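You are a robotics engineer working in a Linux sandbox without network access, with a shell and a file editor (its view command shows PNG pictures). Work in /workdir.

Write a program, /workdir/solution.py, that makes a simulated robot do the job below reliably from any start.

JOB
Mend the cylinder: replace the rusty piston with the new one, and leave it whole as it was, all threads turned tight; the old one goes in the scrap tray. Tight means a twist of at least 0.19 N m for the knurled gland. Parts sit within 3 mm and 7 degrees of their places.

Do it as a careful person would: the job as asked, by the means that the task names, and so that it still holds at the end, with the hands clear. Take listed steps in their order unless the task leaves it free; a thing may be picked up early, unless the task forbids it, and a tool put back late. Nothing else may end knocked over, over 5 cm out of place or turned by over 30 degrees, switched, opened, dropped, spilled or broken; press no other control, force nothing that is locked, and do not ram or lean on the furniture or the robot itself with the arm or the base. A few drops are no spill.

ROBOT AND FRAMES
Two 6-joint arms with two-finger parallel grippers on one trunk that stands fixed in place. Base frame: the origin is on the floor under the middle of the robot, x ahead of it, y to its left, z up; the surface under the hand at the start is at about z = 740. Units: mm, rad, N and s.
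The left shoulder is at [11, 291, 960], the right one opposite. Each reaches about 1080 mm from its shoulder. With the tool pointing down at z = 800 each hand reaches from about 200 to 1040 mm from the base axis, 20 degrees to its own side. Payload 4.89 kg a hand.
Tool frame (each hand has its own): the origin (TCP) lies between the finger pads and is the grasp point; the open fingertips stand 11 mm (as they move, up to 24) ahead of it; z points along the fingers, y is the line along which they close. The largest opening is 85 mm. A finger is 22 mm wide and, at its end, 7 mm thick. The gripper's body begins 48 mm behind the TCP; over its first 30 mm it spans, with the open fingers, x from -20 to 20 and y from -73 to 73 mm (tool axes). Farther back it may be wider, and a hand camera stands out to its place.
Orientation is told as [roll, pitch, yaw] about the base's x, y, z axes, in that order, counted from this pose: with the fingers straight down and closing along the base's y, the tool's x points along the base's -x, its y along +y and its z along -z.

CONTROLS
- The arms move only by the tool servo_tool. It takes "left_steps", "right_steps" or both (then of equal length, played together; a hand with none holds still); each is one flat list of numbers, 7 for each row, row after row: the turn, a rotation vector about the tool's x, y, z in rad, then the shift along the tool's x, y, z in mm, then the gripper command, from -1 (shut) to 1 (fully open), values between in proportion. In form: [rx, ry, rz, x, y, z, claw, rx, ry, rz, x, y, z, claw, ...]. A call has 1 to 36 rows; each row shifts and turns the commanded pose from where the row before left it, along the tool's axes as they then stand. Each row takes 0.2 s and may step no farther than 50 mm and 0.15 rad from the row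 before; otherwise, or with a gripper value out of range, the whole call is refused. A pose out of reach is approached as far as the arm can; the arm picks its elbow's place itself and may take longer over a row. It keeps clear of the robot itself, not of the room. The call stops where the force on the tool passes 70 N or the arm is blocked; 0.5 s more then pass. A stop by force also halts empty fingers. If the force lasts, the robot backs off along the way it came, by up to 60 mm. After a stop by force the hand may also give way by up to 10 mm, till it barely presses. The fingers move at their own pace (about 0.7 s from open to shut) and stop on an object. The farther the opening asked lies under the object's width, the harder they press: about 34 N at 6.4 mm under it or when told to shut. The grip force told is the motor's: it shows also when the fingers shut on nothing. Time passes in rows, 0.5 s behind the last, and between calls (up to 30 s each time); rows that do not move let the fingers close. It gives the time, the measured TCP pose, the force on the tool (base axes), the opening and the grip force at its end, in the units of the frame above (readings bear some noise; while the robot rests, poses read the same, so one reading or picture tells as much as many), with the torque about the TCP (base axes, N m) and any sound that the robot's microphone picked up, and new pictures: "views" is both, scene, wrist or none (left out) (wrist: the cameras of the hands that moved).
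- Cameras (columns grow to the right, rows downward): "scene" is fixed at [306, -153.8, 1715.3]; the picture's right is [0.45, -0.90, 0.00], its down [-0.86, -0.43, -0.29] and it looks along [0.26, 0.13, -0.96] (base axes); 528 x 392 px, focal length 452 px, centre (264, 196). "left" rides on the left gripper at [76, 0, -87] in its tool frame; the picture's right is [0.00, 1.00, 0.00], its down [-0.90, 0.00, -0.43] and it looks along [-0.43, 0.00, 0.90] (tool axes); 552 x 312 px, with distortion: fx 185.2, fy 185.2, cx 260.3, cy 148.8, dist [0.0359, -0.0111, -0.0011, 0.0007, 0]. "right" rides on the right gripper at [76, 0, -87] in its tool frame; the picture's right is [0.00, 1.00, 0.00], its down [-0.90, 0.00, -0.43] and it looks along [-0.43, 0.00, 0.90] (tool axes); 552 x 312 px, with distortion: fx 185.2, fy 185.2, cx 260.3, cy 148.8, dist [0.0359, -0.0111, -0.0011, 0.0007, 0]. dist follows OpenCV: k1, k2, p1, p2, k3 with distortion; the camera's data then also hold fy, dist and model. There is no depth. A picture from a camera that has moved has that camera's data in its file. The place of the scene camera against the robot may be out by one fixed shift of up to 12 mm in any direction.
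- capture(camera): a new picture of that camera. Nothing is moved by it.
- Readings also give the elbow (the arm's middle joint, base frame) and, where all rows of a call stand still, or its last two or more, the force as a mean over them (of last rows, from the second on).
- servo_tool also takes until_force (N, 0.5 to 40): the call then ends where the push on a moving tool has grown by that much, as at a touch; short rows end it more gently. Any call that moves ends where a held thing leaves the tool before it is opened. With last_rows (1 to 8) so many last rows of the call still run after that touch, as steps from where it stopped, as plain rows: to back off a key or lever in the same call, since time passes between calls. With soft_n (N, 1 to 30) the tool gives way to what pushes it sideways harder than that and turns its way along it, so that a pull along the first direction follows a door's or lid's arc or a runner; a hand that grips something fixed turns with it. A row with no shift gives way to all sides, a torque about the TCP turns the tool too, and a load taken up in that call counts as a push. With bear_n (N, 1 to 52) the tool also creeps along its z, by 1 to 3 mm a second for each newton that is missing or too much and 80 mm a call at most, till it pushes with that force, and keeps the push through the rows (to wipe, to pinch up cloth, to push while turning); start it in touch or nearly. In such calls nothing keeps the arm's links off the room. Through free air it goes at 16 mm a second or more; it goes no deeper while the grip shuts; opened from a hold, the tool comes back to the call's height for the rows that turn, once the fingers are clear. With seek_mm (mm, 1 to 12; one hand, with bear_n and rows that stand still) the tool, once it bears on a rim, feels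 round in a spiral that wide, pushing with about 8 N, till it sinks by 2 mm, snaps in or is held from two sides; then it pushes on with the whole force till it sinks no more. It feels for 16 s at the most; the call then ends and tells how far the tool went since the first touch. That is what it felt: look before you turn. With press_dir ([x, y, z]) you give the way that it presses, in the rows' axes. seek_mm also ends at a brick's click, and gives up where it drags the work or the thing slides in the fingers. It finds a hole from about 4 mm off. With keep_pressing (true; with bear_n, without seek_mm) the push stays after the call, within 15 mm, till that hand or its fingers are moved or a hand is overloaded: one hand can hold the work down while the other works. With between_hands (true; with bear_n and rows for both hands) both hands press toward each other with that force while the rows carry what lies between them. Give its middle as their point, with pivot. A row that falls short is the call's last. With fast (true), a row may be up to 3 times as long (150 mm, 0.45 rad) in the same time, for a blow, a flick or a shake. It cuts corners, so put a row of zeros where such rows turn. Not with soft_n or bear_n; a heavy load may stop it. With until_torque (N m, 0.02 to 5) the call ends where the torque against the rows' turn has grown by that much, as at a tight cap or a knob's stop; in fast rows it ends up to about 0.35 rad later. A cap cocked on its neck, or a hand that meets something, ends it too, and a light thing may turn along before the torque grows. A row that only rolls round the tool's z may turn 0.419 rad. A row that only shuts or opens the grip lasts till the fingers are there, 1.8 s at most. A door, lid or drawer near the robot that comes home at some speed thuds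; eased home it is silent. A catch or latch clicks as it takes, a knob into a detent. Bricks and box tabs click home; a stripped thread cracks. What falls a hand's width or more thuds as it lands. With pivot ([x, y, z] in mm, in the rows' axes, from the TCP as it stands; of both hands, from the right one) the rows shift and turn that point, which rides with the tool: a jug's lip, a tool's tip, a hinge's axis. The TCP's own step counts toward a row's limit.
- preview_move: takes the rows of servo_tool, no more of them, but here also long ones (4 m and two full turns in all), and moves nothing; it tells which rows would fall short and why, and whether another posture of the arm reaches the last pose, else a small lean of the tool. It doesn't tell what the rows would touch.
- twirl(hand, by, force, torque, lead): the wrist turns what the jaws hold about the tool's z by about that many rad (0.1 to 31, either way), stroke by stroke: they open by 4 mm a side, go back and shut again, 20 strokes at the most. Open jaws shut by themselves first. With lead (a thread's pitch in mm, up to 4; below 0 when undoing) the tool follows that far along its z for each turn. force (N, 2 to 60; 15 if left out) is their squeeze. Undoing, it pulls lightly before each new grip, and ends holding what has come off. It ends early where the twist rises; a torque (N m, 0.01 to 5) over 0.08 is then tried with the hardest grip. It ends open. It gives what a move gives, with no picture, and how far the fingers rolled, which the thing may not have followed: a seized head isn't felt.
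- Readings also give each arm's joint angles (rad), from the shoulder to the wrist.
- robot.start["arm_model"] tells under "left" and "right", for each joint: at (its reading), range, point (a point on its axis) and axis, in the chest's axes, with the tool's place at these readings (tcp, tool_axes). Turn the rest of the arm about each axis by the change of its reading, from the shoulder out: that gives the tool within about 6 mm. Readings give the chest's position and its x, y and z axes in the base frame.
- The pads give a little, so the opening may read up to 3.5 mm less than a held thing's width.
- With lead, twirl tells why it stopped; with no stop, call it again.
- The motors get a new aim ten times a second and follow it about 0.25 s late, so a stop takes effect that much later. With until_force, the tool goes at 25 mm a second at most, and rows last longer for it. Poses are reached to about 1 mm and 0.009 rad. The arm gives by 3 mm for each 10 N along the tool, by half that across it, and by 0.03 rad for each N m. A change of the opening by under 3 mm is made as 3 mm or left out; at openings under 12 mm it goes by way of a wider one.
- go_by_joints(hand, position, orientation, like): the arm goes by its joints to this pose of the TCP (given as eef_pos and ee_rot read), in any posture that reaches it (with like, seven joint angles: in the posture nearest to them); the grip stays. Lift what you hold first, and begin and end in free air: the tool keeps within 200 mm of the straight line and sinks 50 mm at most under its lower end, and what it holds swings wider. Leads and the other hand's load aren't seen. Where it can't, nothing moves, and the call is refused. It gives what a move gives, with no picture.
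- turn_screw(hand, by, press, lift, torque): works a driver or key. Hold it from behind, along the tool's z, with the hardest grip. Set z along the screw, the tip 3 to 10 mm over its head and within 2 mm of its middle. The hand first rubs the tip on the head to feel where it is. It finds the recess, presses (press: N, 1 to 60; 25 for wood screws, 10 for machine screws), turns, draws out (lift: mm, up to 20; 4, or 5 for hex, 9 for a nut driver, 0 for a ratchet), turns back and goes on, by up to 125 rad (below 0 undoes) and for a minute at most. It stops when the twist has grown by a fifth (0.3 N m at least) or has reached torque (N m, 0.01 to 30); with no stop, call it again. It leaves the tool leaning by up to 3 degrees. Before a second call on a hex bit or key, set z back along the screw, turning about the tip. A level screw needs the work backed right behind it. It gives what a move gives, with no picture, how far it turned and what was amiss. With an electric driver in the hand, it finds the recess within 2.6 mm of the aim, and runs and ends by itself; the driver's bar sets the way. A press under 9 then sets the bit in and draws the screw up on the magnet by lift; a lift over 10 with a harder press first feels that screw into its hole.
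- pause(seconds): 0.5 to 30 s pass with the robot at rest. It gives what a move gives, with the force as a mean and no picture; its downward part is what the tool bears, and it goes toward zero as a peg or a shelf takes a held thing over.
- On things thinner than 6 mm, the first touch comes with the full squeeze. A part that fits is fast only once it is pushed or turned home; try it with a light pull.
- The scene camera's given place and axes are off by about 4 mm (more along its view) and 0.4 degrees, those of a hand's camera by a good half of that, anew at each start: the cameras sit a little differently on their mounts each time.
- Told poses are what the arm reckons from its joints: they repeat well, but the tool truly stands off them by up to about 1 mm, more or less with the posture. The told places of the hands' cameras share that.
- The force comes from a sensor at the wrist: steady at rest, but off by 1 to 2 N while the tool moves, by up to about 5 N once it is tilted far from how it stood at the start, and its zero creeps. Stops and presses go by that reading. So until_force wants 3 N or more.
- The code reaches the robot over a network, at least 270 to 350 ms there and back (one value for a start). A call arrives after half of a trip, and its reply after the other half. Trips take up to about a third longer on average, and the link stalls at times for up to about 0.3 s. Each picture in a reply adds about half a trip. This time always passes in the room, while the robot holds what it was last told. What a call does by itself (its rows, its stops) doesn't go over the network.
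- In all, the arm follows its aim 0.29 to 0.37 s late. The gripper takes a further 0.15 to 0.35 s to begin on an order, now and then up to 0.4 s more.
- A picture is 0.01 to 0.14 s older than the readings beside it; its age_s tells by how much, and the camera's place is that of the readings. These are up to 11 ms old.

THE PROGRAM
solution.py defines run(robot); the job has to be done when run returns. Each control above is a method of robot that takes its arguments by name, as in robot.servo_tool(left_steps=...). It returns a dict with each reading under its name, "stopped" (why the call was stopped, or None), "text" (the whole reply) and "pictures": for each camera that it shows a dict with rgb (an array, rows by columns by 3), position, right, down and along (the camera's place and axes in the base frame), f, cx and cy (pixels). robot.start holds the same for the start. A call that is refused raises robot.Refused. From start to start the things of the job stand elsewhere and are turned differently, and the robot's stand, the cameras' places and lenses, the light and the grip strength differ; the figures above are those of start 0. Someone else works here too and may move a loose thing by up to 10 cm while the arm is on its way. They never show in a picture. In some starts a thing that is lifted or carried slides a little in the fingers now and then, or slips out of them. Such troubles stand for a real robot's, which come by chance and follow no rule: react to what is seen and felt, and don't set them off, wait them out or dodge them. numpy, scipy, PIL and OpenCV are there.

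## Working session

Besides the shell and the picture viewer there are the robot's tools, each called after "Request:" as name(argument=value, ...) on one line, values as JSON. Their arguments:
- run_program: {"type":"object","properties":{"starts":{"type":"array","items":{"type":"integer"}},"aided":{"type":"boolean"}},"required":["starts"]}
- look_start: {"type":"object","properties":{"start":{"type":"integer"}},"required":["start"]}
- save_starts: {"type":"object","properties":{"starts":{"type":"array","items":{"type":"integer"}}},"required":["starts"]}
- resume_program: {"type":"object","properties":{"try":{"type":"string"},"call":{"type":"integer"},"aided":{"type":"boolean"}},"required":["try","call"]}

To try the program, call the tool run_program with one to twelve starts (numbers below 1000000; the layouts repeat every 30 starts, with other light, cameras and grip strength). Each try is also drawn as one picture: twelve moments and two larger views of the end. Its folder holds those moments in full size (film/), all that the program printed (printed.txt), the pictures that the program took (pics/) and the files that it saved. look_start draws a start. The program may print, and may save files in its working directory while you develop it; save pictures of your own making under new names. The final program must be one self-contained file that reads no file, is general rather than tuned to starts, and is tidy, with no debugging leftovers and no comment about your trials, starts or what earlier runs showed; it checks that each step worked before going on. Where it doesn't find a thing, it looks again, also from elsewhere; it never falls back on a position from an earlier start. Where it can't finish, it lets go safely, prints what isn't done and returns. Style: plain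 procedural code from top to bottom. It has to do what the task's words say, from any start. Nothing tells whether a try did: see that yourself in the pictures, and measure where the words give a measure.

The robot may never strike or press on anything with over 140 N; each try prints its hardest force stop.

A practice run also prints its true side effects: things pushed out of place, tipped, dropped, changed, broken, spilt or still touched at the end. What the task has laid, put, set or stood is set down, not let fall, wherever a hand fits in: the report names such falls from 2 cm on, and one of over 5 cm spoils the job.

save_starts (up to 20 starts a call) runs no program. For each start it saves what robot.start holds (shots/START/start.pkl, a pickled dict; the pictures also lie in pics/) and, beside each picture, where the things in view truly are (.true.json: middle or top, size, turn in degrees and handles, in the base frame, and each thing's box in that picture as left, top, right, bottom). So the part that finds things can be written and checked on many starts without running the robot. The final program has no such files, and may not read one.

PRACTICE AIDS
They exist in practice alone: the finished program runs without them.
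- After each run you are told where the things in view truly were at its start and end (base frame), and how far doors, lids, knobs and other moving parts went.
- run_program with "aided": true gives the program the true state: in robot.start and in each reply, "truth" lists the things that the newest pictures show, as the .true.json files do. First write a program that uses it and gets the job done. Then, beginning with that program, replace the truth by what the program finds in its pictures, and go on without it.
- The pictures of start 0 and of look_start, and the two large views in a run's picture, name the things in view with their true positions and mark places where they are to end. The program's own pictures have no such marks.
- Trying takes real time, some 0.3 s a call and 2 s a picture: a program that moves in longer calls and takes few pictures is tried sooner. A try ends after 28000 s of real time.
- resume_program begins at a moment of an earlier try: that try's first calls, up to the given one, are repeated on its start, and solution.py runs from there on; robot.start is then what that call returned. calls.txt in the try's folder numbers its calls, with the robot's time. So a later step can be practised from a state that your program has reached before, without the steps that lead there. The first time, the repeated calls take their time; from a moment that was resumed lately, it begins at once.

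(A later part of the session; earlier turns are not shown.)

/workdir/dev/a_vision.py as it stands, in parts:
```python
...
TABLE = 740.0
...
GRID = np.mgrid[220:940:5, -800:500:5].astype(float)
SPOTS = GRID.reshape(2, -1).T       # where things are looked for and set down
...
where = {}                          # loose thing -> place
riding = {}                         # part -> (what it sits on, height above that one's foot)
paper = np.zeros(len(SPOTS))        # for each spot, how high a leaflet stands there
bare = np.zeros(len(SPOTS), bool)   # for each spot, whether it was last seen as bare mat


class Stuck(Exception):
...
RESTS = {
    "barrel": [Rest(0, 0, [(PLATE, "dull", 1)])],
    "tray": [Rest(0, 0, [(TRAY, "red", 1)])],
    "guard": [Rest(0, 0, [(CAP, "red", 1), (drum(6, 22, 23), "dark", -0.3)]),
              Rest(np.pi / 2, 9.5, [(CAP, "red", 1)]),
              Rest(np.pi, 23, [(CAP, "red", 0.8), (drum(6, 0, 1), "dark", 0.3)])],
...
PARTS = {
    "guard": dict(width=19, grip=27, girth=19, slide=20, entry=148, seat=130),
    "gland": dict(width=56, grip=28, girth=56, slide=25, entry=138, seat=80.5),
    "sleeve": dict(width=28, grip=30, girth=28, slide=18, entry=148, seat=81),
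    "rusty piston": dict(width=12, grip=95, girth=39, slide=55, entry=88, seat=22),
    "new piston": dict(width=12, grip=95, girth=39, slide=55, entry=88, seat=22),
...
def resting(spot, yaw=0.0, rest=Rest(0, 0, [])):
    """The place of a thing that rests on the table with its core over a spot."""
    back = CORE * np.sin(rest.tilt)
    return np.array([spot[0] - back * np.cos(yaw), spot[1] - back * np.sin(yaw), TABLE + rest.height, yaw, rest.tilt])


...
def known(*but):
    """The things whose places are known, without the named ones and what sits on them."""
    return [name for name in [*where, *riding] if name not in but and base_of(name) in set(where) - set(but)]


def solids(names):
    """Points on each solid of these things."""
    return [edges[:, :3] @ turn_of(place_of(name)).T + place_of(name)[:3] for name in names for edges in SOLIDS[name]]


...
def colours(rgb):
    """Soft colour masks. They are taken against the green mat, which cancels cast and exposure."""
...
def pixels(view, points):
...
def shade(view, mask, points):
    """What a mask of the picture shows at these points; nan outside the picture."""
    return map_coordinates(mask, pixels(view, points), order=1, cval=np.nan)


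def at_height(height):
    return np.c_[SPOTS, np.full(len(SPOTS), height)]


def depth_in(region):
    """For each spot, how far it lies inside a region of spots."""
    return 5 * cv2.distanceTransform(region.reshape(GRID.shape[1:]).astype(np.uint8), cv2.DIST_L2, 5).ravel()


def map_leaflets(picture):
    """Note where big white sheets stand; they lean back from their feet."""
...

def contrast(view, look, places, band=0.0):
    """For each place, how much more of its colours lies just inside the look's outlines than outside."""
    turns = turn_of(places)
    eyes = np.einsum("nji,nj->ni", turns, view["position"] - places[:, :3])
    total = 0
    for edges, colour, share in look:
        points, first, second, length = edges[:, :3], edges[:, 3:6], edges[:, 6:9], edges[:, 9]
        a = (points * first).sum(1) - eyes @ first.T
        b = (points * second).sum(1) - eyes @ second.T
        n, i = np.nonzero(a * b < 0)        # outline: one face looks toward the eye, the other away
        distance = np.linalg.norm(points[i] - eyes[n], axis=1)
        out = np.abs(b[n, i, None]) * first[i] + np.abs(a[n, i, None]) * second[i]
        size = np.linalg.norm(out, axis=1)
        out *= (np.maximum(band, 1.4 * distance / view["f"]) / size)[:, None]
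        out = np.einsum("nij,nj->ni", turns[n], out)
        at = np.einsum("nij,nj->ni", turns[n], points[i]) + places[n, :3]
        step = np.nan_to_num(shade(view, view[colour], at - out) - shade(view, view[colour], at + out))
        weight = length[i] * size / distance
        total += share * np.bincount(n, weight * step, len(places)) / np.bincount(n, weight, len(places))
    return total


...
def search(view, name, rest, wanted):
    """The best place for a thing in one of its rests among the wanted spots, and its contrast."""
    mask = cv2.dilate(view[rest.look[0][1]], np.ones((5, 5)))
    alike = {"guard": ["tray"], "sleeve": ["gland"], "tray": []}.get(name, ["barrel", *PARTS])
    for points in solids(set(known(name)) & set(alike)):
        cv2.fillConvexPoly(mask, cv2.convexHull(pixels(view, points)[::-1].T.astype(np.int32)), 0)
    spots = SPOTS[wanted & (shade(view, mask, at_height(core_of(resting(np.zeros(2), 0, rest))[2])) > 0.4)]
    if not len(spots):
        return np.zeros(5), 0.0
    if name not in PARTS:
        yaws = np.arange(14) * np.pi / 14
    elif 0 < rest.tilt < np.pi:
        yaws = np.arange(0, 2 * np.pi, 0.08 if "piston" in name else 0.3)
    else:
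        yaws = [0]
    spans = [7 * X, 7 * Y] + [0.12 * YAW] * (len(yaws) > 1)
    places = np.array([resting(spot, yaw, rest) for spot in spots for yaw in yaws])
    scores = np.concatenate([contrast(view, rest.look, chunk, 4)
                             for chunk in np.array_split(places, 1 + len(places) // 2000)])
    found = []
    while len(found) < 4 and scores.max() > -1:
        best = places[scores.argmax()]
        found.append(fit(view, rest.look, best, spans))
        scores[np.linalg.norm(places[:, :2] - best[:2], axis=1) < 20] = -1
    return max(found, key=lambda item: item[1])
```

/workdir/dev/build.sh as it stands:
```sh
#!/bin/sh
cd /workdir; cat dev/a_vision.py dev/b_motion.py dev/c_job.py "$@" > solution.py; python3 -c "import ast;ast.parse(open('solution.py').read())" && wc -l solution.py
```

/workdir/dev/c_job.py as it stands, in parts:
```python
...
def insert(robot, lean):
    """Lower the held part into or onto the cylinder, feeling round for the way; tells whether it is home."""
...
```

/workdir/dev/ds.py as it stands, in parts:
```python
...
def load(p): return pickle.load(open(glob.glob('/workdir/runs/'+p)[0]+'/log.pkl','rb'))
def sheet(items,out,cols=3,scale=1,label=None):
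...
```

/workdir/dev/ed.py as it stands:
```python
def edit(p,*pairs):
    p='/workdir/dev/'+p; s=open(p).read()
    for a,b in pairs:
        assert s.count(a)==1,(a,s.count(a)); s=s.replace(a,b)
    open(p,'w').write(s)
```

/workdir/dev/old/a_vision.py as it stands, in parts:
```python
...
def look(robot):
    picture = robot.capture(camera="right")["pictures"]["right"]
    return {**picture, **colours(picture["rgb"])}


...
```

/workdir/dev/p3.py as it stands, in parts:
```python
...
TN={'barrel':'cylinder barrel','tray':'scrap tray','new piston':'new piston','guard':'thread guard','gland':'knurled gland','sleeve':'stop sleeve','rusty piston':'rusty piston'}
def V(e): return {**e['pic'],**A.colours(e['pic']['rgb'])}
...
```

```bash
cd /workdir && cat dev/c_job.py | tail -n +331; cat dev/hook.py; cat dev/sum.sh
```

```text
    grasp(robot, "gland")
    zero = hand["twist"]
    for _ in range(4):
        roll(robot, 0.4, bear_n=20)
        if abs(hand["twist"] - zero) < 0.17:
            break
    else:
        raise Stuck("the gland doesn't come loose")
    for stroke in range(7):
        regrip(robot, hand["middle"] - 2.6, 76.5 + min(1.2 * stroke, 4))
        roll(robot, 5.2, bear_n=5)
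        if stroke >= 3:
            regrip(robot, 0.0, PARTS["gland"]["seat"])
            fast = shift_up(robot, 8, step=2, until_force=7)
            shift_up(robot, -12, step=2, until_force=5 + 6 * fast)
            if not fast:
                riding["gland"] = seat_of("gland")
                let_go(robot)
                return
    raise Stuck("the gland doesn't come off its thread")


def screw_tight(robot):
    """Run the gland down in long strokes, then tighten it in small steps."""
    grasp(robot, "gland")
    riding["gland"] = SCREWED
    turned = 0.0
    for stroke in range(4):
        regrip(robot, hand["middle"] + 2.4, PARTS["gland"]["seat"] - 1.1 * stroke)
        start = hand["yaw"]
        stopped = roll(robot, -(THREAD - 0.7) / 4, bear_n=6, until_torque=0.13)
        turned += start - hand["yaw"]
        if stopped:
            break
    for stroke in range(8):
        zero = regrip(robot, hand["middle"] + 2.4, 79)
        twists = [0, 0]
        while hand["yaw"] > hand["middle"] - 2.4 and hand["point"][2] > TABLE + 101.5:     # palm off the rod
            step = 0.07 if twists[-1] > 0.1 else 0.14
            play(robot, [[0, 0, step, 0, 0, 0], np.zeros(6), np.zeros(6)], bear_n=13)
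            turned += step
            twists.append(hand["twist"] - zero)
            if twists[-1] > TIGHT or 0.28 < twists[-3] > twists[-1] - 0.02:
                ease_off(robot)
                let_go(robot)
                if turned < THREAD - 4:
                    raise Stuck("the gland went tight before it was home")
                return
    raise Stuck("the gland doesn't get tight")


def refit_gland(robot):
    if riding.get("gland") == SCREWED:
        unscrew(robot)
    install(robot, "gland")
    screw_tight(robot)


# ---------------------------------------------------------------- the job

def survey(robot):
    """Move the left arm out of the way and find the things of the job."""
    for camera in ("left", "right"):
        map_leaflets(robot.start["pictures"][camera])
    reply = robot.pause(seconds=0.5)
    axes = Rot.from_euler("xyz", reply["left_ee_rot"]).as_matrix() @ DOWN
    row = np.r_[0, 0, 0, axes.T @ (PARKED - reply["left_eef_pos"]) / 16, 1]
    note(robot.servo_tool(left_steps=np.tile(row, 16).tolist(), views="none"))
    look_round(robot, ["barrel", "new piston", "tray"], ANYWHERE)


def straighten(robot):
    """Close the fingers loosely over the cylinder, both ways, so that a part stuck askew up there slides home."""
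    hand["jaws"] = 85
    shift_up(robot, max(TABLE + 250 - hand["aim"][2], 0))
    hover(robot, where["barrel"][:2], 0.0, least=TABLE + 250)
    if move(robot, np.r_[where["barrel"][:2], TABLE + 168], until_force=5):
        shift_up(robot, 5)
    for turn in (0.0, np.pi / 2, -np.pi / 2):
        roll(robot, turn)
        jaws(robot, hand["width"] + 5)
        jaws(robot, 85)


def after_drop(robot):
    """A part that falls near a seat of its own may be on it; else it has to be searched for."""
    name, spot = hand["held"], foot()[:2]
    print(f"The {name} slipped out of the fingers.")
    del where[name]
    seats = [seat_of(name)] + [("rusty piston", 20)] * (name == "sleeve")
    if name == "rusty piston" and "new piston" in riding:
        seats = []
    gaps = {np.linalg.norm(place_of(seat[0])[:2] - spot): seat for seat in seats if seat[0] in known()}
    if min(gaps, default=np.inf) < 80:
        riding[name] = gaps[min(gaps)]
    let_go(robot)
    if base_of(name) == "barrel":
        straighten(robot)


def clear_hand(robot):
    """Set down what the hand holds, and lift it clear."""
    if hand["held"]:
        set_down(robot, free_spot(robot))
    elif hand["jaws"] == 0:
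        ease_off(robot)
        let_go(robot)


def persist(robot, step, *arguments):
    """Try a step until it works; tells whether it did."""
    for _ in range(7):
        try:
            try:
                clear_hand(robot)
                step(robot, *arguments)
                return True
            except Dropped:
                after_drop(robot)
        except (Stuck, robot.Refused) as trouble:
            print(f"Trouble: {trouble}.")
    return False


STEPS = [
    ("find the cylinder, the new piston and the tray", survey),
    ("take the guard off", set_aside, "guard"),
    ("unscrew the gland", unscrew),
    ("take the gland off", set_aside, "gland"),
    ("draw the rusty piston", set_aside, "rusty piston"),
    ("put the new piston in", install, "new piston"),
    ("move the stop sleeve over", install, "sleeve", LEAN),
    ("screw the gland on tight", refit_gland),
    ("put the guard on", install, "guard"),
    ("put the rusty piston in the tray", scrap, "rusty piston"),
    ("lift the hand clear", look_from, LOOKOUTS[0]),
]


def run(robot):
    hand.update(held=None, hold=np.zeros(3), jaws=85, wanted_lean=0.0)
    riding.update({"guard": seat_of("guard"), "gland": SCREWED,
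                   "rusty piston": seat_of("rusty piston"), "sleeve": ("rusty piston", 20)})
    for index, (_, *step) in enumerate(STEPS):
        if not persist(robot, *step):
            persist(robot, look_from, LOOKOUTS[0])
            print("Not done:", "; ".join(text for text, *_ in STEPS[index:-1]) or STEPS[-1][0])
            return
    print("The cylinder is mended and the rusty piston is in the scrap tray.")


# ---- dev hook
import sys, pickle, traceback
np.set_printoptions(suppress=True, precision=1, linewidth=200)
TN={'barrel':'cylinder barrel','tray':'scrap tray','new piston':'new piston','guard':'thread guard','gland':'knurled gland','sleeve':'stop sleeve','rusty piston':'rusty piston'}
_LOG=[]; _K={}; _T={'t':0,'depth':0,'tag':'','calls':0}
def _fmt(a):
    if isinstance(a,np.ndarray): return str(np.round(a,2).tolist()) if a.size<9 else ''
    if isinstance(a,float): return '%.2f'%a
    if isinstance(a,dict): return ''
    return str(a)
def _trace(name,after=None):
    f=globals()[name]
    def g(*a,**k):
        args=[x for x in a if not hasattr(x,'servo_tool')]
        print('%6.1f #%d'%(_T['t'],_T['calls']),'  '*_T['depth']+name,*map(_fmt,args)); _T['depth']+=1; old=_T['tag']; _T['tag']=name+' '+' '.join(x for x in args if isinstance(x,str))
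        try: r=f(*a,**k)
        finally: _T['depth']-=1; _T['tag']=old
        if after: print('           '+'  '*_T['depth'],'->',after(r,*args))
        return r
    globals()[name]=g
def _err(n):
    t=_K.get(TN[n]); p=place_of(n)
    return '%s yaw %.0f tilt %.0f'%(p[:2],np.degrees(p[3]),np.degrees(p[4]))+(' err %s true %s/%s'%((p[:3]+turn_of(p)[:,2]*t['size'][2]/2)[:2]-t['centre'][:2],t['yaw'],t['tilt']) if t else '')
_note=note
def note(reply):
    _T['t']=reply['clock']; _note(reply)
    if 'left the tool' in (reply['stopped'] or ''): print('           LEFT op',reply['right_opening'])
    h=[l for l in reply['text'].split('\n') if l.startswith('heard')]
    if h: print('           HEARD',h)
_play=play
def play(robot,rows,**o):
    _T['calls']+=-(-len(rows)//36)
    if 'sabotage' in globals(): rows=sabotage(robot,rows,o)
    r=_play(robot,rows,**o)
    if r or 'bear_n' in o: print('           '+'  '*_T['depth'],'.',(r or '')[:14],o,'p',hand['point'],'foot %.1f'%(foot()[2]-TABLE),'yaw %.2f push %.1f twist %.2f op %.1f'%(hand['yaw'],hand['push'],hand['twist'],hand['opening']))
    return r
def snap(robot):
    r=robot.capture(camera='right'); pic=r['pictures']['right']; _T['calls']+=1
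    for t in r.get('truth') or []:
        if 'centre' in t: _K[t['name']]=t
    _LOG.append(dict(tag=_T['tag'],pic=pic,known=dict(_K),truth=r.get('truth'),where=dict(where),riding=dict(riding),hand=dict(hand),t=_T['t']))
    if hand['held'] and TN[hand['held']] in [t['name'] for t in r.get('truth') or []]:
        t=_K[TN[hand['held']]]; d=np.r_[t['centre'][:2],t['foot_top_z'][0]]-foot()
        if np.linalg.norm(d)>2.5 and hand['held']!='sleeve' and 0: print('           INHAND',hand['held'],d,'tilt',t['tilt'])
    return {**pic,**colours(pic['rgb'])}
_search=search
_SC=[]
def search(view,name,*a,**k):
    r=_search(view,name,*a,**k); _SC.append(r[1]); return r
def _sc():
    s=' '.join('%.2f'%x for x in _SC[-6:]); _SC.clear(); return s
for _n in 'set_aside install scrap unscrew screw_tight set_down stand_up lay_out tip_up survey refit_gland straighten'.split():
    if _n in globals(): _trace(_n)
_trace('is_below',lambda r,*a:'%s %s'%(r,_sc()))
_fit=fit
def fit(view,look,*a):
    r=_fit(view,look,*a)
    for n,l in SIGNS.items():
        if l is look: print('           '+'  '*_T['depth'],'SIGN',n,'%.2f'%r[1])
    return r
_nd=after_drop
def after_drop(robot):
    print('           DROP at',foot()-[0,0,TABLE],'op',hand['opening'],'barrel',where.get('barrel',np.zeros(2))[:2]); _nd(robot)
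STEPS=[(t,globals()[f.__name__] if f.__name__ in globals() else f,*a) for t,f,*a in STEPS]
_trace('locate',lambda r,n,*a:'pic %d '%(len(_LOG)-2)+_err(n)+' | '+_sc()); _trace('free_spot',lambda r:r); _trace('free_stretch',lambda r,*a:r); _trace('look_round',lambda r,ns,*a:[_err(n) for n in ns]+[_sc()])
_trace('take',lambda r,*a:'hold %s yaw %.2f op %.1f'%(hand['hold'],hand['yaw'],hand['opening'])); _trace('insert',lambda r,*a:r)
_clasp=clasp
def clasp(*a):
    r=_clasp(*a)
    if not r or 'lay_out' in _T['tag']: print('           '+('grip' if r else 'MISSED'),*map(_fmt,a[1:]))
    return r
_run=run
def run(robot):
    out=sys.stdout; sys.stdout=open('log.txt','w',buffering=1)
    try: _run(robot)
    except Exception: traceback.print_exc(file=sys.stdout)
    finally: print('END',_T['t']); pickle.dump(_LOG,open('log.pkl','wb')); sys.stdout=out
#!/bin/sh
# summary of a batch
for d in /workdir/runs/$1_start*; do echo "== $(basename $d) $(tail -1 $d/log.txt)"; grep "LEFT\|FORCED\|DROP\|slipped\|Not done\|Error\|Trouble\|MISSED\|-> False\|stand_up\|lay_out\|tip_up\|grip \|look_round \[\"\?'[a-z ]*'\]\|tilt [1-9]" $d/log.txt | cut -c1-140 | sed 's/  */ /g; s/ out of the fingers//'; grep "bear_n': 13" $d/log.txt | tail -1 | sed 's/  */ /g'; done
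```

View /workdir/start0/pics/000_scene.png

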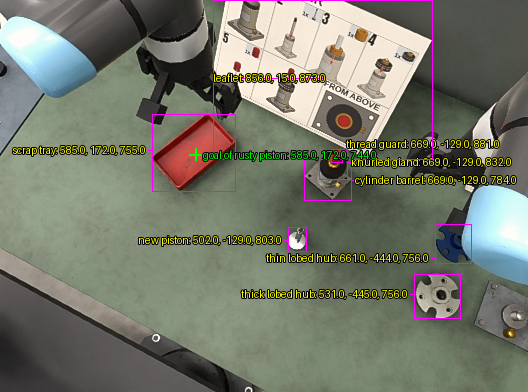

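```bash
cd /workdir && cat dev/ds.py; cat dev/p3.py; cat dev/ed.py; cat dev/mont.py; ls runs | tail -30; ls shots/0 shots/0/pics; cat dev/x5.py; cat dev/x4.py
```

```text
import pickle, glob, numpy as np, cv2
def load(p): return pickle.load(open(glob.glob('/workdir/runs/'+p)[0]+'/log.pkl','rb'))
def sheet(items,out,cols=3,scale=1,label=None):
    ims=[]
    for i,e in enumerate(items):
        im=e['pic']['rgb'] if isinstance(e,dict) else e
        im=cv2.resize(np.ascontiguousarray(im),None,fx=scale,fy=scale,interpolation=cv2.INTER_CUBIC)
        t=label[i] if label else (e['tag'] if isinstance(e,dict) else '')
        cv2.putText(im,t,(4,14),0,.45,(255,255,0),1); ims.append(im)
    H=max(i.shape[0] for i in ims); W=max(i.shape[1] for i in ims); R=-(-len(ims)//cols)
    o=np.zeros((R*H,cols*W,3),np.uint8)
    for k,i in enumerate(ims): o[k//cols*H:k//cols*H+i.shape[0],k%cols*W:k%cols*W+i.shape[1]]=i
    cv2.imwrite(out,o[...,::-1])
import sys,time; sys.path.insert(0,'dev')
from ds import *; import a_vision as A
np.set_printoptions(suppress=True,precision=2,linewidth=170)
TN={'barrel':'cylinder barrel','tray':'scrap tray','new piston':'new piston','guard':'thread guard','gland':'knurled gland','sleeve':'stop sleeve','rusty piston':'rusty piston'}
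def V(e): return {**e['pic'],**A.colours(e['pic']['rgb'])}
if __name__=='__main__':
  res={}
  for d in sorted(glob.glob('runs/01[57]_start*')):
    L=load(d[5:]); i=0
    e=L[0]; v=V(e); o=d[9:]
    for n in ('barrel','new piston','tray'):
        A.riding.update(e['riding']); p,s=A.search(v,n); o+=' %s %.2f err %.0f'%(n,s,np.linalg.norm(p[:2]-L[3]['known'].get(TN[n],{'centre':[0,0]})['centre'][:2]))
    print(o)
    while i<len(L)-1:
        e,f=L[i],L[i+1]
        if e['tag'].startswith('locate') and f['tag']==e['tag']:
            n=e['tag'][7:]; t=f['known'][TN[n]]; i+=2
            if t['tilt']>5 or np.linalg.norm(e['where'][n][:2]-t['centre'][:2])>15: continue
            r=[A.search(V(x),n,(0,0),np.array(t['centre'][:2]),30) for x in (e,f)]
            key=n+(' '+'+'.join(k[:5] for k in e['riding'] if k in('guard','gland')) if n=='barrel' else '')+(' held' if e['hand']['held'] else '')
            res.setdefault(key,[]).append([min(r[0][1],r[1][1]),*((r[0][0]+r[1][0])[:2]/2-t['centre'][:2])])
        else: i+=1
  for k,a in res.items():
    a=np.array(a); print('%-28s'%k,len(a),'score min/med %.2f %.2f'%(a[:,0].min(),np.median(a[:,0])),'mean',a[:,1:].mean(0),'sd',a[:,1:].std(0),'max',np.abs(a[:,1:]).max())
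def edit(p,*pairs):
    p='/workdir/dev/'+p; s=open(p).read()
    for a,b in pairs:
        assert s.count(a)==1,(a,s.count(a)); s=s.replace(a,b)
    open(p,'w').write(s)
import sys,glob
from PIL import Image, ImageDraw
out=sys.argv[1]; cols=int(sys.argv[2]); sc=float(sys.argv[3]); fs=sys.argv[4:]
ims=[Image.open(f).convert('RGB') for f in fs]
w=int(max(i.width for i in ims)*sc); h=int(max(i.height for i in ims)*sc)
W=Image.new('RGB',(w*cols,h*((len(ims)+cols-1)//cols)))
for j,(im,f) in enumerate(zip(ims,fs)):
    im=im.resize((int(im.width*sc),int(im.height*sc)),Image.LANCZOS); ImageDraw.Draw(im).text((3,3),f[-34:],fill=(255,255,0))
    W.paste(im,(w*(j%cols),h*(j//cols)))
W.save(out)
017_start18
017_start20
017_start21
017_start22
017_start23
018_start31
018_start42
019_start13
020_start11
020_start13
020_start23
020_start27
021_start11
022_start13
022_start23
022_start24
022_start27
022_start28
022_start29
023_start32
023_start39
023_start44
023_start49
023_start53
023_start56
024_start13
025_start33
025_start35
025_start38
025_start44
shots/0:
pics
start.pkl

shots/0/pics:
000_left.json
000_left.png
000_left.true.json
000_right.json
000_right.png
000_right.true.json
000_scene.json
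000_scene.png
000_scene.true.json


# ---- dev: forced drops right over the barrel
_rng=np.random.default_rng(); _S={'n':{}}
def sabotage(robot,rows,o):
    n=hand['held']
    if not n or 'insert' not in _T['tag'] or _S['n'].get(n,0)>=(3 if 'piston' in n else 1): return rows
    at=foot().copy()
    for k,row in enumerate(rows):
        d=hand['axes']@np.array(row[3:]); at=at+d
        g=np.linalg.norm(at[:2]-where['barrel'][:2])
        if g<3 and (np.linalg.norm(d[:2])>10 and _rng.random()<(.7 if 'piston' in n else .3) or 'until_force' in o):
            if k: _play(robot,rows[:k],**o)
            _S['n'][n]=_S['n'].get(n,0)+1
            tail=[np.r_[r,(hand['width']+14)/42.5-1] for r in (list(rows[k:k+1]) if not o else [])+[np.zeros(6)]*3]
            _T['calls']+=1; note(robot.servo_tool(right_steps=np.ravel(tail).tolist(),views='none')); print('           FORCED')
            r=robot.capture(camera='right'); print('           DROPSTATE',[(t['centre'],t['tilt']) for t in r['truth'] if t['name']==TN[n]]); _T['calls']+=1
            raise Dropped
    return rows


# ---- dev: forced drops
import os
_rng=np.random.default_rng(); _S={'left':4,'due':None,'held':None}
_P={'guard':.4,'gland':.5,'sleeve':.6,'rusty piston':.55,'new piston':.6}
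def sabotage(robot,rows,o):
    if hand['held']!=_S['held']:
        _S['held']=hand['held']; _S['due']=None
        if hand['held'] and _S['left'] and 'lay_out' not in _T['tag'] and 'tip_up' not in _T['tag'] and _rng.random()<_P[hand['held']]*(.4 if _S.get('last')==hand['held'] else 1): _S['due']=_rng.uniform(.6,8); _S['near']=_rng.random()<.75
    if _S['due'] is None: return rows
    at=foot().copy()
    for k,row in enumerate(rows):
        if _S['near']:
            g=[np.linalg.norm(at[:2]-where[n][:2]) for n in ('barrel','tray')]; at+=hand['axes']@np.array(row[3:])
            side=np.linalg.norm((hand['axes']@np.array(row[3:]))[:2])>10
            if side and (g[0]<65 and _rng.random()<.5 or g[1]<65): _S['due']=-1
        else: _S['due']-=max(.2,np.linalg.norm(row[3:])/25 if 'until_force' in o else 0)
        if _S['due']<0:
            if k and _play(robot,rows[:k],**o): _S['due']=None; _S['held']=None; return [np.zeros(6)]
            _S.update(due=None,left=_S['left']-1,last=hand['held'],held=None)
            tail=[np.r_[r,(hand['width']+14)/42.5-1] for r in (list(rows[k:k+1]) if not o else [])+[np.zeros(6)]*3]
            _T['calls']+=1; note(robot.servo_tool(right_steps=np.ravel(tail).tolist(),views='none')); print('           FORCED')
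            raise Dropped
    return rows
```

```bash
cd /workdir && mkdir -p dev/old3 && cp dev/a_vision.py dev/b_motion.py dev/c_job.py dev/old3/ && python3 - <<'E'
import sys; sys.path.insert(0,'/workdir/dev')
from ed import edit
edit('a_vision.py',
('''bare = np.zeros(len(SPOTS), bool)   # for each spot, whether it was last seen as bare mat
''','''bare = np.zeros(len(SPOTS), bool)   # for each spot, whether it was last seen as bare mat
alien = np.zeros(len(SPOTS), bool)  # for each spot, whether it is taken by something not of this job
'''),
('''def contrast(view, look''','''def map_aliens(pictures):
    """Note the spots that are covered in all of these pictures, other than by the things of the job."""
    covers = []
    for picture in pictures:
        mask = blank(picture, colours(picture["rgb"])["solid"], known())
        mask[170:] = np.nan             # the fingers are in view there
        covers.append(shade(picture, mask, at_height(TABLE)))
    near = cdist(SPOTS, np.vstack(solids(known()))[::4, :2]).min(axis=1) < 30
    alien[:] = depth_in(~(np.fmin.reduce(covers) > 0.6) | near) < 12


def contrast(view, look'''),
('''def at_height(height):''','''def blank(view, mask, names):
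    """Wipe these things from a mask of the picture."""
    for points in solids(names):
        cv2.fillConvexPoly(mask, cv2.convexHull(pixels(view, points)[::-1].T.astype(np.int32)), 0)
    return mask


def at_height(height):'''),
('''    mask = cv2.dilate(view[rest.look[0][1]], np.ones((5, 5)))
    alike = {"guard": ["tray"], "sleeve": ["gland"], "tray": []}.get(name, ["barrel", *PARTS])
    for points in solids(set(known(name)) & set(alike)):
        cv2.fillConvexPoly(mask, cv2.convexHull(pixels(view, points)[::-1].T.astype(np.int32)), 0)
''','''    alike = {"guard": ["tray"], "sleeve": ["gland"], "tray": []}.get(name, ["barrel", *PARTS])
    mask = blank(view, cv2.dilate(view[rest.look[0][1]], np.ones((5, 5))), set(known(name)) & set(alike))
'''))
E
cat > dev/p11.py <<'E'
import sys,time,json; sys.path.insert(0,'dev')
from ds import *; import a_vision as A
from p3 import TN,V
def setup(n):
    s=pickle.load(open('shots/%d/start.pkl'%(n%30),'rb'))
    T={}
    for c in ('scene','left','right'):
        j=json.load(open('shots/%d/pics/000_%s.true.json'%(n%30,c)))
        for t in (j if isinstance(j,list) else j.get('things',j)):
            T[t['name']]=t
    A.where.clear(); A.riding.clear(); A.paper[:]=0
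    A.riding.update({"guard":("barrel",130),"gland":A.SCREWED,"rusty piston":("barrel",22),"sleeve":("rusty piston",20)})
    for k in ('barrel','new piston','tray'):
        t=T[TN[k]]; A.where[k]=A.resting(np.array(t['centre'][:2]),np.radians(t['yaw'])+(np.pi/2 if k=='tray' else 0)*0)
    P=[s['pictures'][c] for c in ('left','right')]
    for p in P: A.map_leaflets(p)
    A.map_aliens(P)
    return s,T
if __name__=='__main__':
    ims=[]
    for n in range(30):
        s,T=setup(n)
        im=np.zeros(A.GRID.shape[1:]+(3,),np.uint8); im[...]=(40,110,60)
        im[A.alien.reshape(im.shape[:2])]=(150,150,150); im[(A.paper>0).reshape(im.shape[:2])]=(255,255,255)
        for k,t in T.items():
            if 'centre' not in t: continue
            cv2.circle(im,(int((t['centre'][1]+800)/5),int((t['centre'][0]-220)/5)),2,(255,0,0) if k in TN.values() else (0,0,255),-1)
        ims.append(im[::-1,::-1].copy())
    sheet(ims,'/workdir/v_alien.png',5,1,[str(n) for n in range(30)])
E
python3 dev/p11.py; head -c 700 shots/0/pics/000_scene.true.json
```

```text
{"time_s": 0.0, "things": [{"name": "cylinder barrel", "centre": [669.0, -129.0, 784.0], "size": [84.0, 68.0, 88.0], "yaw": -106.0, "tilt": 0, "foot_top_z": [740.0, 828.0], "box": [304, 159, 351, 200]}, {"name": "new piston", "centre": [502.0, -129.0, 803.0], "size": [39.0, 39.0, 126.0], "yaw": 3.0, "tilt": 0, "foot_top_z": [740.0, 866.0], "box": [288, 227, 306, 251]}, {"name": "thread guard", "centre": [669.0, -129.0, 881.0], "size": [19.0, 19.0, 23.0], "yaw": -106.0, "tilt": 0, "foot_top_z": [870.0, 893.0], "box": [331, 149, 342, 162]}, {"name": "knurled gland", "centre": [669.0, -129.0, 832.0], "size": [56.0, 56.0, 31.0], "yaw": -106.0, "tilt": 0, "foot_top_z": [816.0, 847.0], "box": [319
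```

View /workdir/v_alien.png

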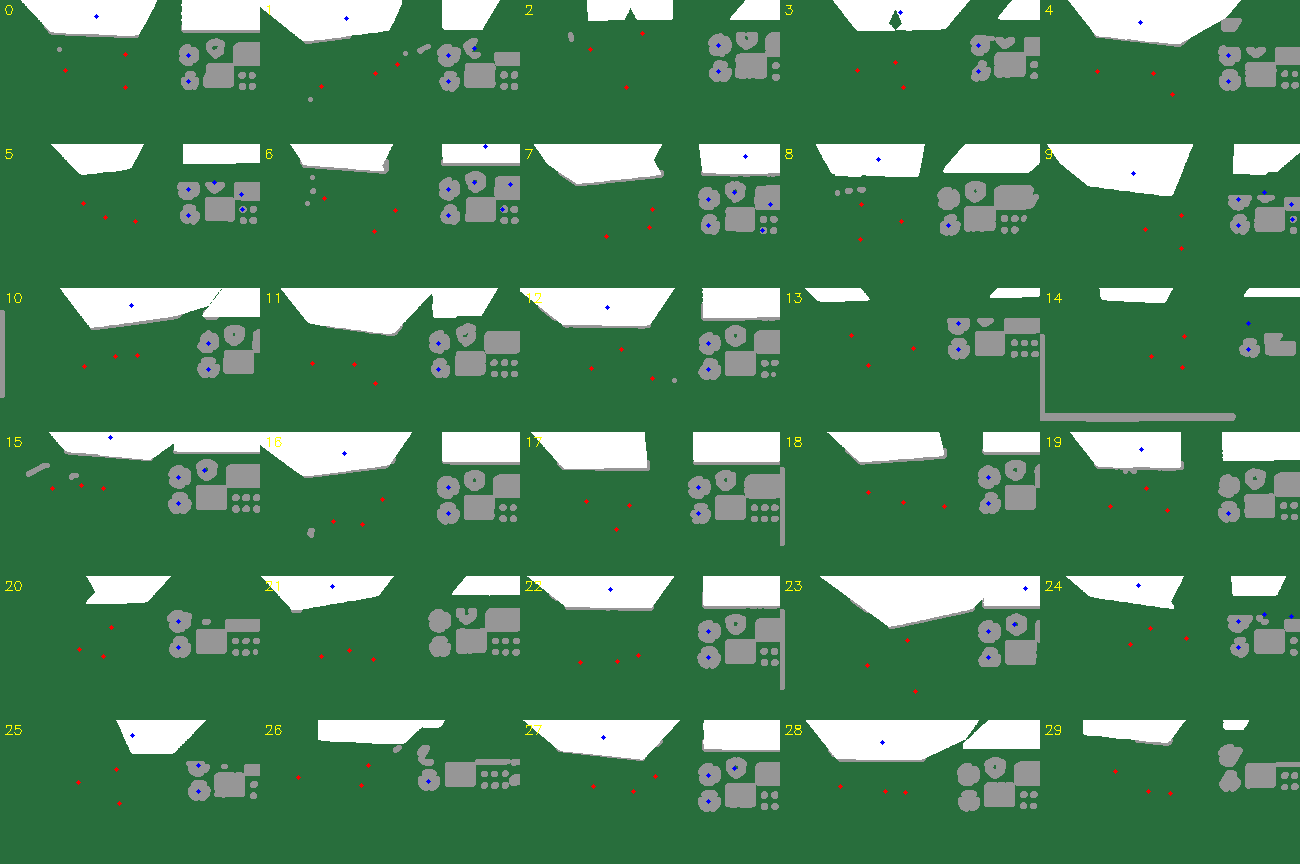

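```bash
cd /workdir && python3 dev/mont.py v_m.png 2 1 shots/14/pics/000_right.png shots/14/pics/000_left.png shots/26/pics/000_right.png shots/26/pics/000_left.png
```

```text
(no output)
```

View /workdir/v_m.png

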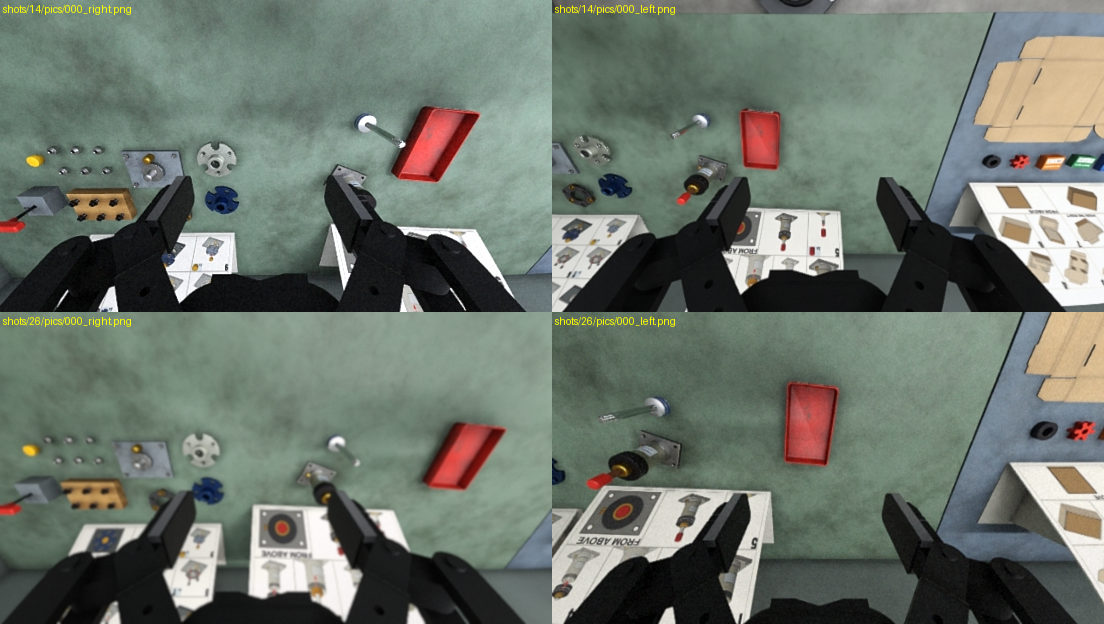

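```bash
cd /workdir && python3 - <<'E'
import sys; sys.path.insert(0,'/workdir/dev')
from ed import edit
edit('a_vision.py',
('''    covers = []
    for picture in pictures:
        mask = blank(picture, colours(picture["rgb"])["solid"], known())
        mask[170:] = np.nan             # the fingers are in view there
        covers.append(shade(picture, mask, at_height(TABLE)))
    near =''','''    covers = [shade(picture, blank(picture, colours(picture["rgb"])["solid"], known()), at_height(TABLE))
              for picture in pictures]
    near ='''))
E
cat > dev/p12.py <<'E'
from p11 import *
seen={}
for d in sorted(glob.glob('runs/0[12][0-9]_start*/log.pkl')):
    if int(d[5:8])<15: continue
    n=int(d.split('start')[1].split('/')[0])
    if n<30: seen.setdefault(n,d)
ims=[];lab=[]
for n,d in sorted(seen.items()):
    L=pickle.load(open(d,'rb'))
    if not L or abs(L[0]['hand']['point'][2]-1130)>5: continue
    s,T=setup(n)
    A.map_aliens([s['pictures']['left'],s['pictures']['right'],L[0]['pic']])
    im=np.zeros(A.GRID.shape[1:]+(3,),np.uint8); im[...]=(40,110,60)
    im[A.alien.reshape(im.shape[:2])]=(150,150,150); im[(A.paper>0).reshape(im.shape[:2])]=(255,255,255)
    for k,t in T.items():
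        if 'centre' in t: cv2.circle(im,(int((t['centre'][1]+800)/5),int((t['centre'][0]-220)/5)),2,(255,0,0) if k in TN.values() else (0,0,255),-1)
    ims.append(im[::-1,::-1].copy()); lab.append(str(n))
    v=V(L[0]); o=''
    for name in A.PARTS:
        if name=='new piston': continue
        for r in A.RESTS[name]:
            p,sc=A.search(v,name,r,(A.paper==0)&~A.alien)
            if sc>.25: o+=' | %s %.1f %.2f @%s'%(name,r.tilt,sc,p[:2].round())
    print(n,T['cylinder barrel']['centre'][:2],o,flush=True)
sheet(ims,'/workdir/v_alien.png',5,1,lab)
E
cd /workdir && PYTHONPATH=dev python3 dev/p12.py
```

```text
Traceback (most recent call last):
  File "/workdir/dev/p12.py", line 1, in <module>
    from p11 import *
  File "/workdir/dev/p11.py", line 2, in <module>
    from ds import *; import a_vision as A
    ^^^^^^^^^^^^^^^^
  File "/workdir/dev/ds.py", line 1, in <module>
    import pickle, glob, numpy as np, cv2
ModuleNotFoundError: No module named 'cv2'
```

View /workdir/v_alien.png

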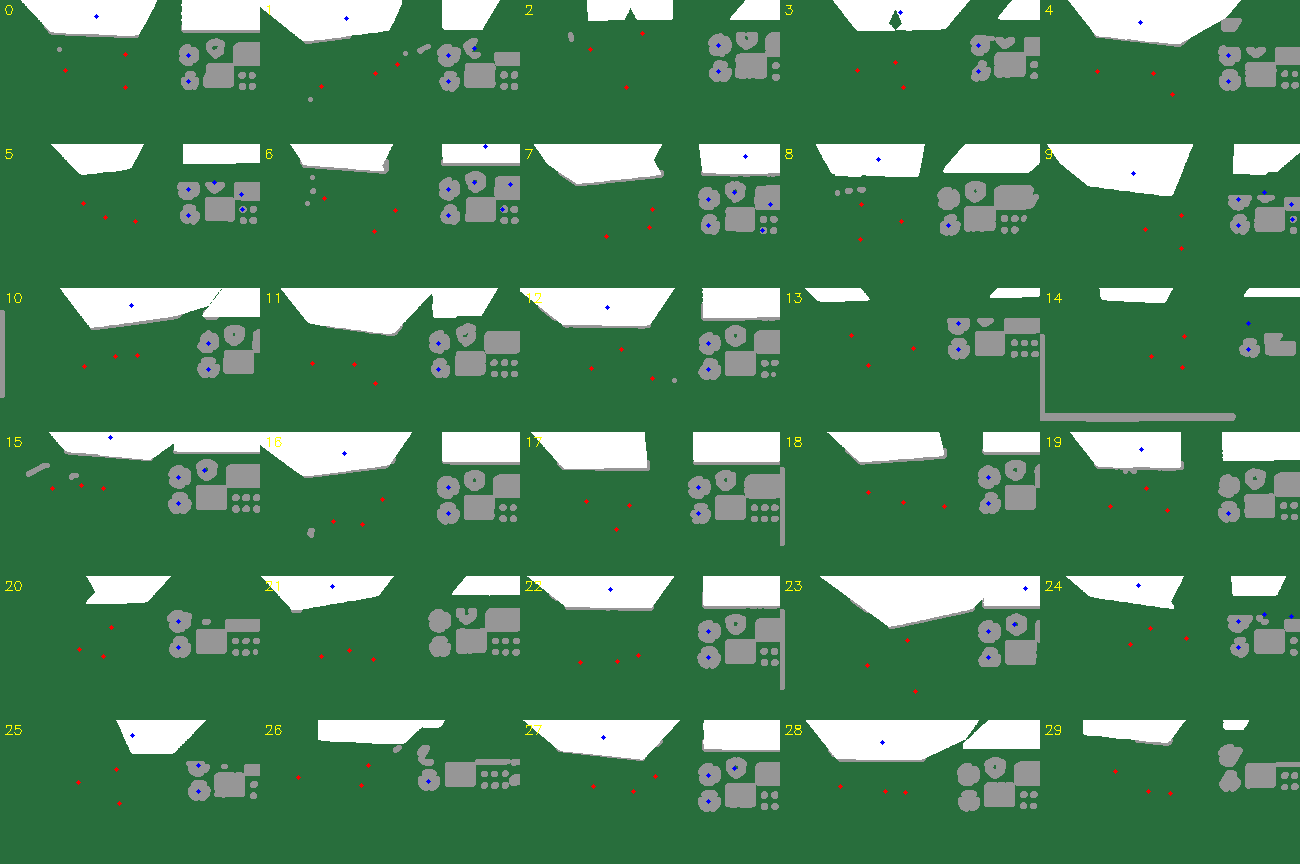

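```bash
cd /workdir && python3 dev/p12.py
```

```text
10 [596.0, -78.0]  | guard 0.0 0.49 @[685. -88.] | guard 1.6 0.51 @[695. -90.] | guard 3.1 0.39 @[684. -88.] | gland 0.0 0.33 @[ 703. -657.] | gland 1.6 0.45 @[ 687. -625.] | gland 3.1 0.32 @[ 671. -511.] | rusty piston 1.7 0.35 @[ 722. -626.]
11 [463.0, -80.0]  | guard 0.0 0.59 @[ 488. -103.] | guard 1.6 0.51 @[479. -98.] | guard 3.1 0.39 @[488. 285.] | gland 1.6 0.33 @[ 674. -507.] | gland 3.1 0.31 @[ 689. -512.] | rusty piston 1.7 0.37 @[ 686. -625.]
12 [630.0, -9.0]  | guard 0.0 0.53 @[725.   4.] | guard 1.6 0.53 @[735.   5.] | guard 3.1 0.41 @[725.   4.] | gland 0.0 0.25 @[ 697. -573.] | gland 1.6 0.39 @[ 675. -691.] | gland 3.1 0.27 @[ 743. -268.] | rusty piston 1.7 0.38 @[ 687. -673.]
13 [553.0, 57.0]  | guard 0.0 0.51 @[724. 229.] | guard 1.6 0.52 @[600.  97.] | guard 3.1 0.37 @[720. 225.] | gland 0.0 0.25 @[ 794. -522.] | gland 1.6 0.39 @[ 594. -545.] | gland 3.1 0.28 @[ 744. -259.] | rusty piston 1.7 0.36 @[ 796. -633.]
14 [695.0, -225.0]  | guard 0.0 0.36 @[522. -14.] | guard 1.6 0.37 @[513. -12.] | guard 3.1 0.42 @[523. -11.] | gland 0.0 0.31 @[ 787. -681.] | gland 1.6 0.41 @[ 765. -650.] | gland 3.1 0.40 @[ 778. -795.] | rusty piston 1.7 0.39 @[ 800. -793.]
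15 [658.0, -19.0]  | guard 0.0 0.58 @[771. -16.] | guard 1.6 0.55 @[782. -15.] | guard 3.1 0.41 @[767. -16.] | gland 1.6 0.38 @[ 722. -655.] | gland 3.1 0.35 @[ 738. -522.] | rusty piston 1.7 0.38 @[ 734. -636.]
16 [603.0, -113.0]  | guard 0.0 0.52 @[ 688. -138.] | guard 1.6 0.51 @[ 683. -149.] | guard 3.1 0.46 @[437. 205.] | gland 0.0 0.26 @[ 694. -566.] | gland 1.6 0.39 @[ 669. -686.] | rusty piston 1.7 0.36 @[ 696. -679.]
17 [451.0, 17.0]  | guard 0.0 0.59 @[480.  36.] | guard 1.6 0.57 @[488.  44.] | guard 3.1 0.36 @[477.  36.] | gland 1.6 0.38 @[ 670. -644.] | gland 3.1 0.26 @[ 746. -268.] | rusty piston 1.7 0.34 @[ 650. -528.]
18 [588.0, -116.0]  | guard 0.0 0.48 @[ 669. -150.] | guard 1.6 0.50 @[ 658. -155.] | guard 3.1 0.36 @[ 668. -148.] | gland 0.0 0.32 @[ 749. -676.] | gland 1.6 0.35 @[ 736. -642.] | gland 3.1 0.45 @[ 743. -657.] | rusty piston 1.7 0.36 @[ 751. -783.]
19 [659.0, -34.0]  | guard 0.0 0.59 @[755. -31.] | guard 1.6 0.61 @[756. -31.] | guard 3.1 0.49 @[768. -31.] | gland 0.0 0.26 @[ 703. -571.] | gland 1.6 0.40 @[ 682. -690.] | gland 3.1 0.36 @[ 687. -685.] | rusty piston 1.7 0.38 @[ 693. -670.]
20 [574.0, 104.0]  | guard 0.0 0.57 @[645. 161.] | guard 1.6 0.59 @[654. 168.] | guard 3.1 0.44 @[644. 161.] | gland 1.6 0.30 @[ 736. -277.] | gland 3.1 0.29 @[733. 188.] | rusty piston 1.7 0.30 @[ 765. -493.]
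21 [569.0, 53.0]  | guard 0.0 0.52 @[640.  87.] | guard 1.6 0.55 @[630.  84.] | guard 3.1 0.41 @[641.  88.] | gland 1.6 0.35 @[ 723. -511.] | gland 3.1 0.28 @[742. 185.] | rusty piston 1.7 0.37 @[ 734. -632.]
22 [542.0, -91.0]  | guard 0.0 0.47 @[ 595. -118.] | guard 1.6 0.47 @[ 598. -124.] | guard 3.1 0.29 @[ 602. -113.] | gland 0.0 0.26 @[ 700. -579.] | gland 1.6 0.38 @[ 676. -698.] | gland 3.1 0.36 @[ 690. -565.] | rusty piston 1.7 0.39 @[ 688. -680.]
23 [616.0, -138.0]  | guard 0.0 0.53 @[ 703. -182.] | guard 1.6 0.53 @[ 698. -191.] | guard 3.1 0.42 @[ 704. -182.] | gland 0.0 0.30 @[ 697. -677.] | gland 1.6 0.44 @[ 682. -641.] | gland 3.1 0.43 @[ 691. -660.] | rusty piston 1.7 0.33 @[ 648. -674.]
24 [626.0, -235.0]  | guard 0.0 0.62 @[ 721. -316.] | guard 1.6 0.58 @[ 721. -329.] | guard 3.1 0.42 @[ 705. -301.] | gland 0.0 0.29 @[ 746. -625.] | gland 1.6 0.40 @[ 721. -742.] | gland 3.1 0.41 @[ 739. -607.] | rusty piston 1.7 0.38 @[ 749. -733.]
25 [693.0, -83.0]  | guard 0.0 0.62 @[ 807. -100.] | guard 1.6 0.62 @[798. -98.] | guard 3.1 0.49 @[ 808. -101.] | gland 0.0 0.30 @[ 741. -619.] | gland 1.6 0.40 @[ 720. -735.] | gland 3.1 0.38 @[ 727. -731.] | rusty piston 1.7 0.41 @[ 732. -716.]
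26 [710.0, -41.0]  | guard 0.0 0.66 @[835. -39.] | guard 1.6 0.65 @[825. -39.] | guard 3.1 0.52 @[835. -39.] | gland 1.6 0.35 @[ 773. -596.] | gland 3.1 0.29 @[744. 202.] | rusty piston 1.7 0.40 @[ 788. -580.]
28 [584.0, -29.0]  | guard 0.0 0.47 @[665. -22.] | guard 1.6 0.49 @[658. -10.] | guard 3.1 0.44 @[544. 262.] | gland 0.0 0.27 @[ 697. -570.] | gland 1.6 0.40 @[ 676. -689.] | gland 3.1 0.36 @[ 681. -685.] | rusty piston 1.7 0.36 @[ 703. -683.]
29 [580.0, -44.0]  | guard 0.0 0.49 @[651. -50.] | guard 1.6 0.52 @[661. -50.] | guard 3.1 0.38 @[651. -48.] | gland 0.0 0.28 @[ 790. -576.] | gland 1.6 0.39 @[ 781. -561.] | gland 3.1 0.37 @[ 772. -690.] | rusty piston 1.7 0.42 @[ 781. -680.]
```

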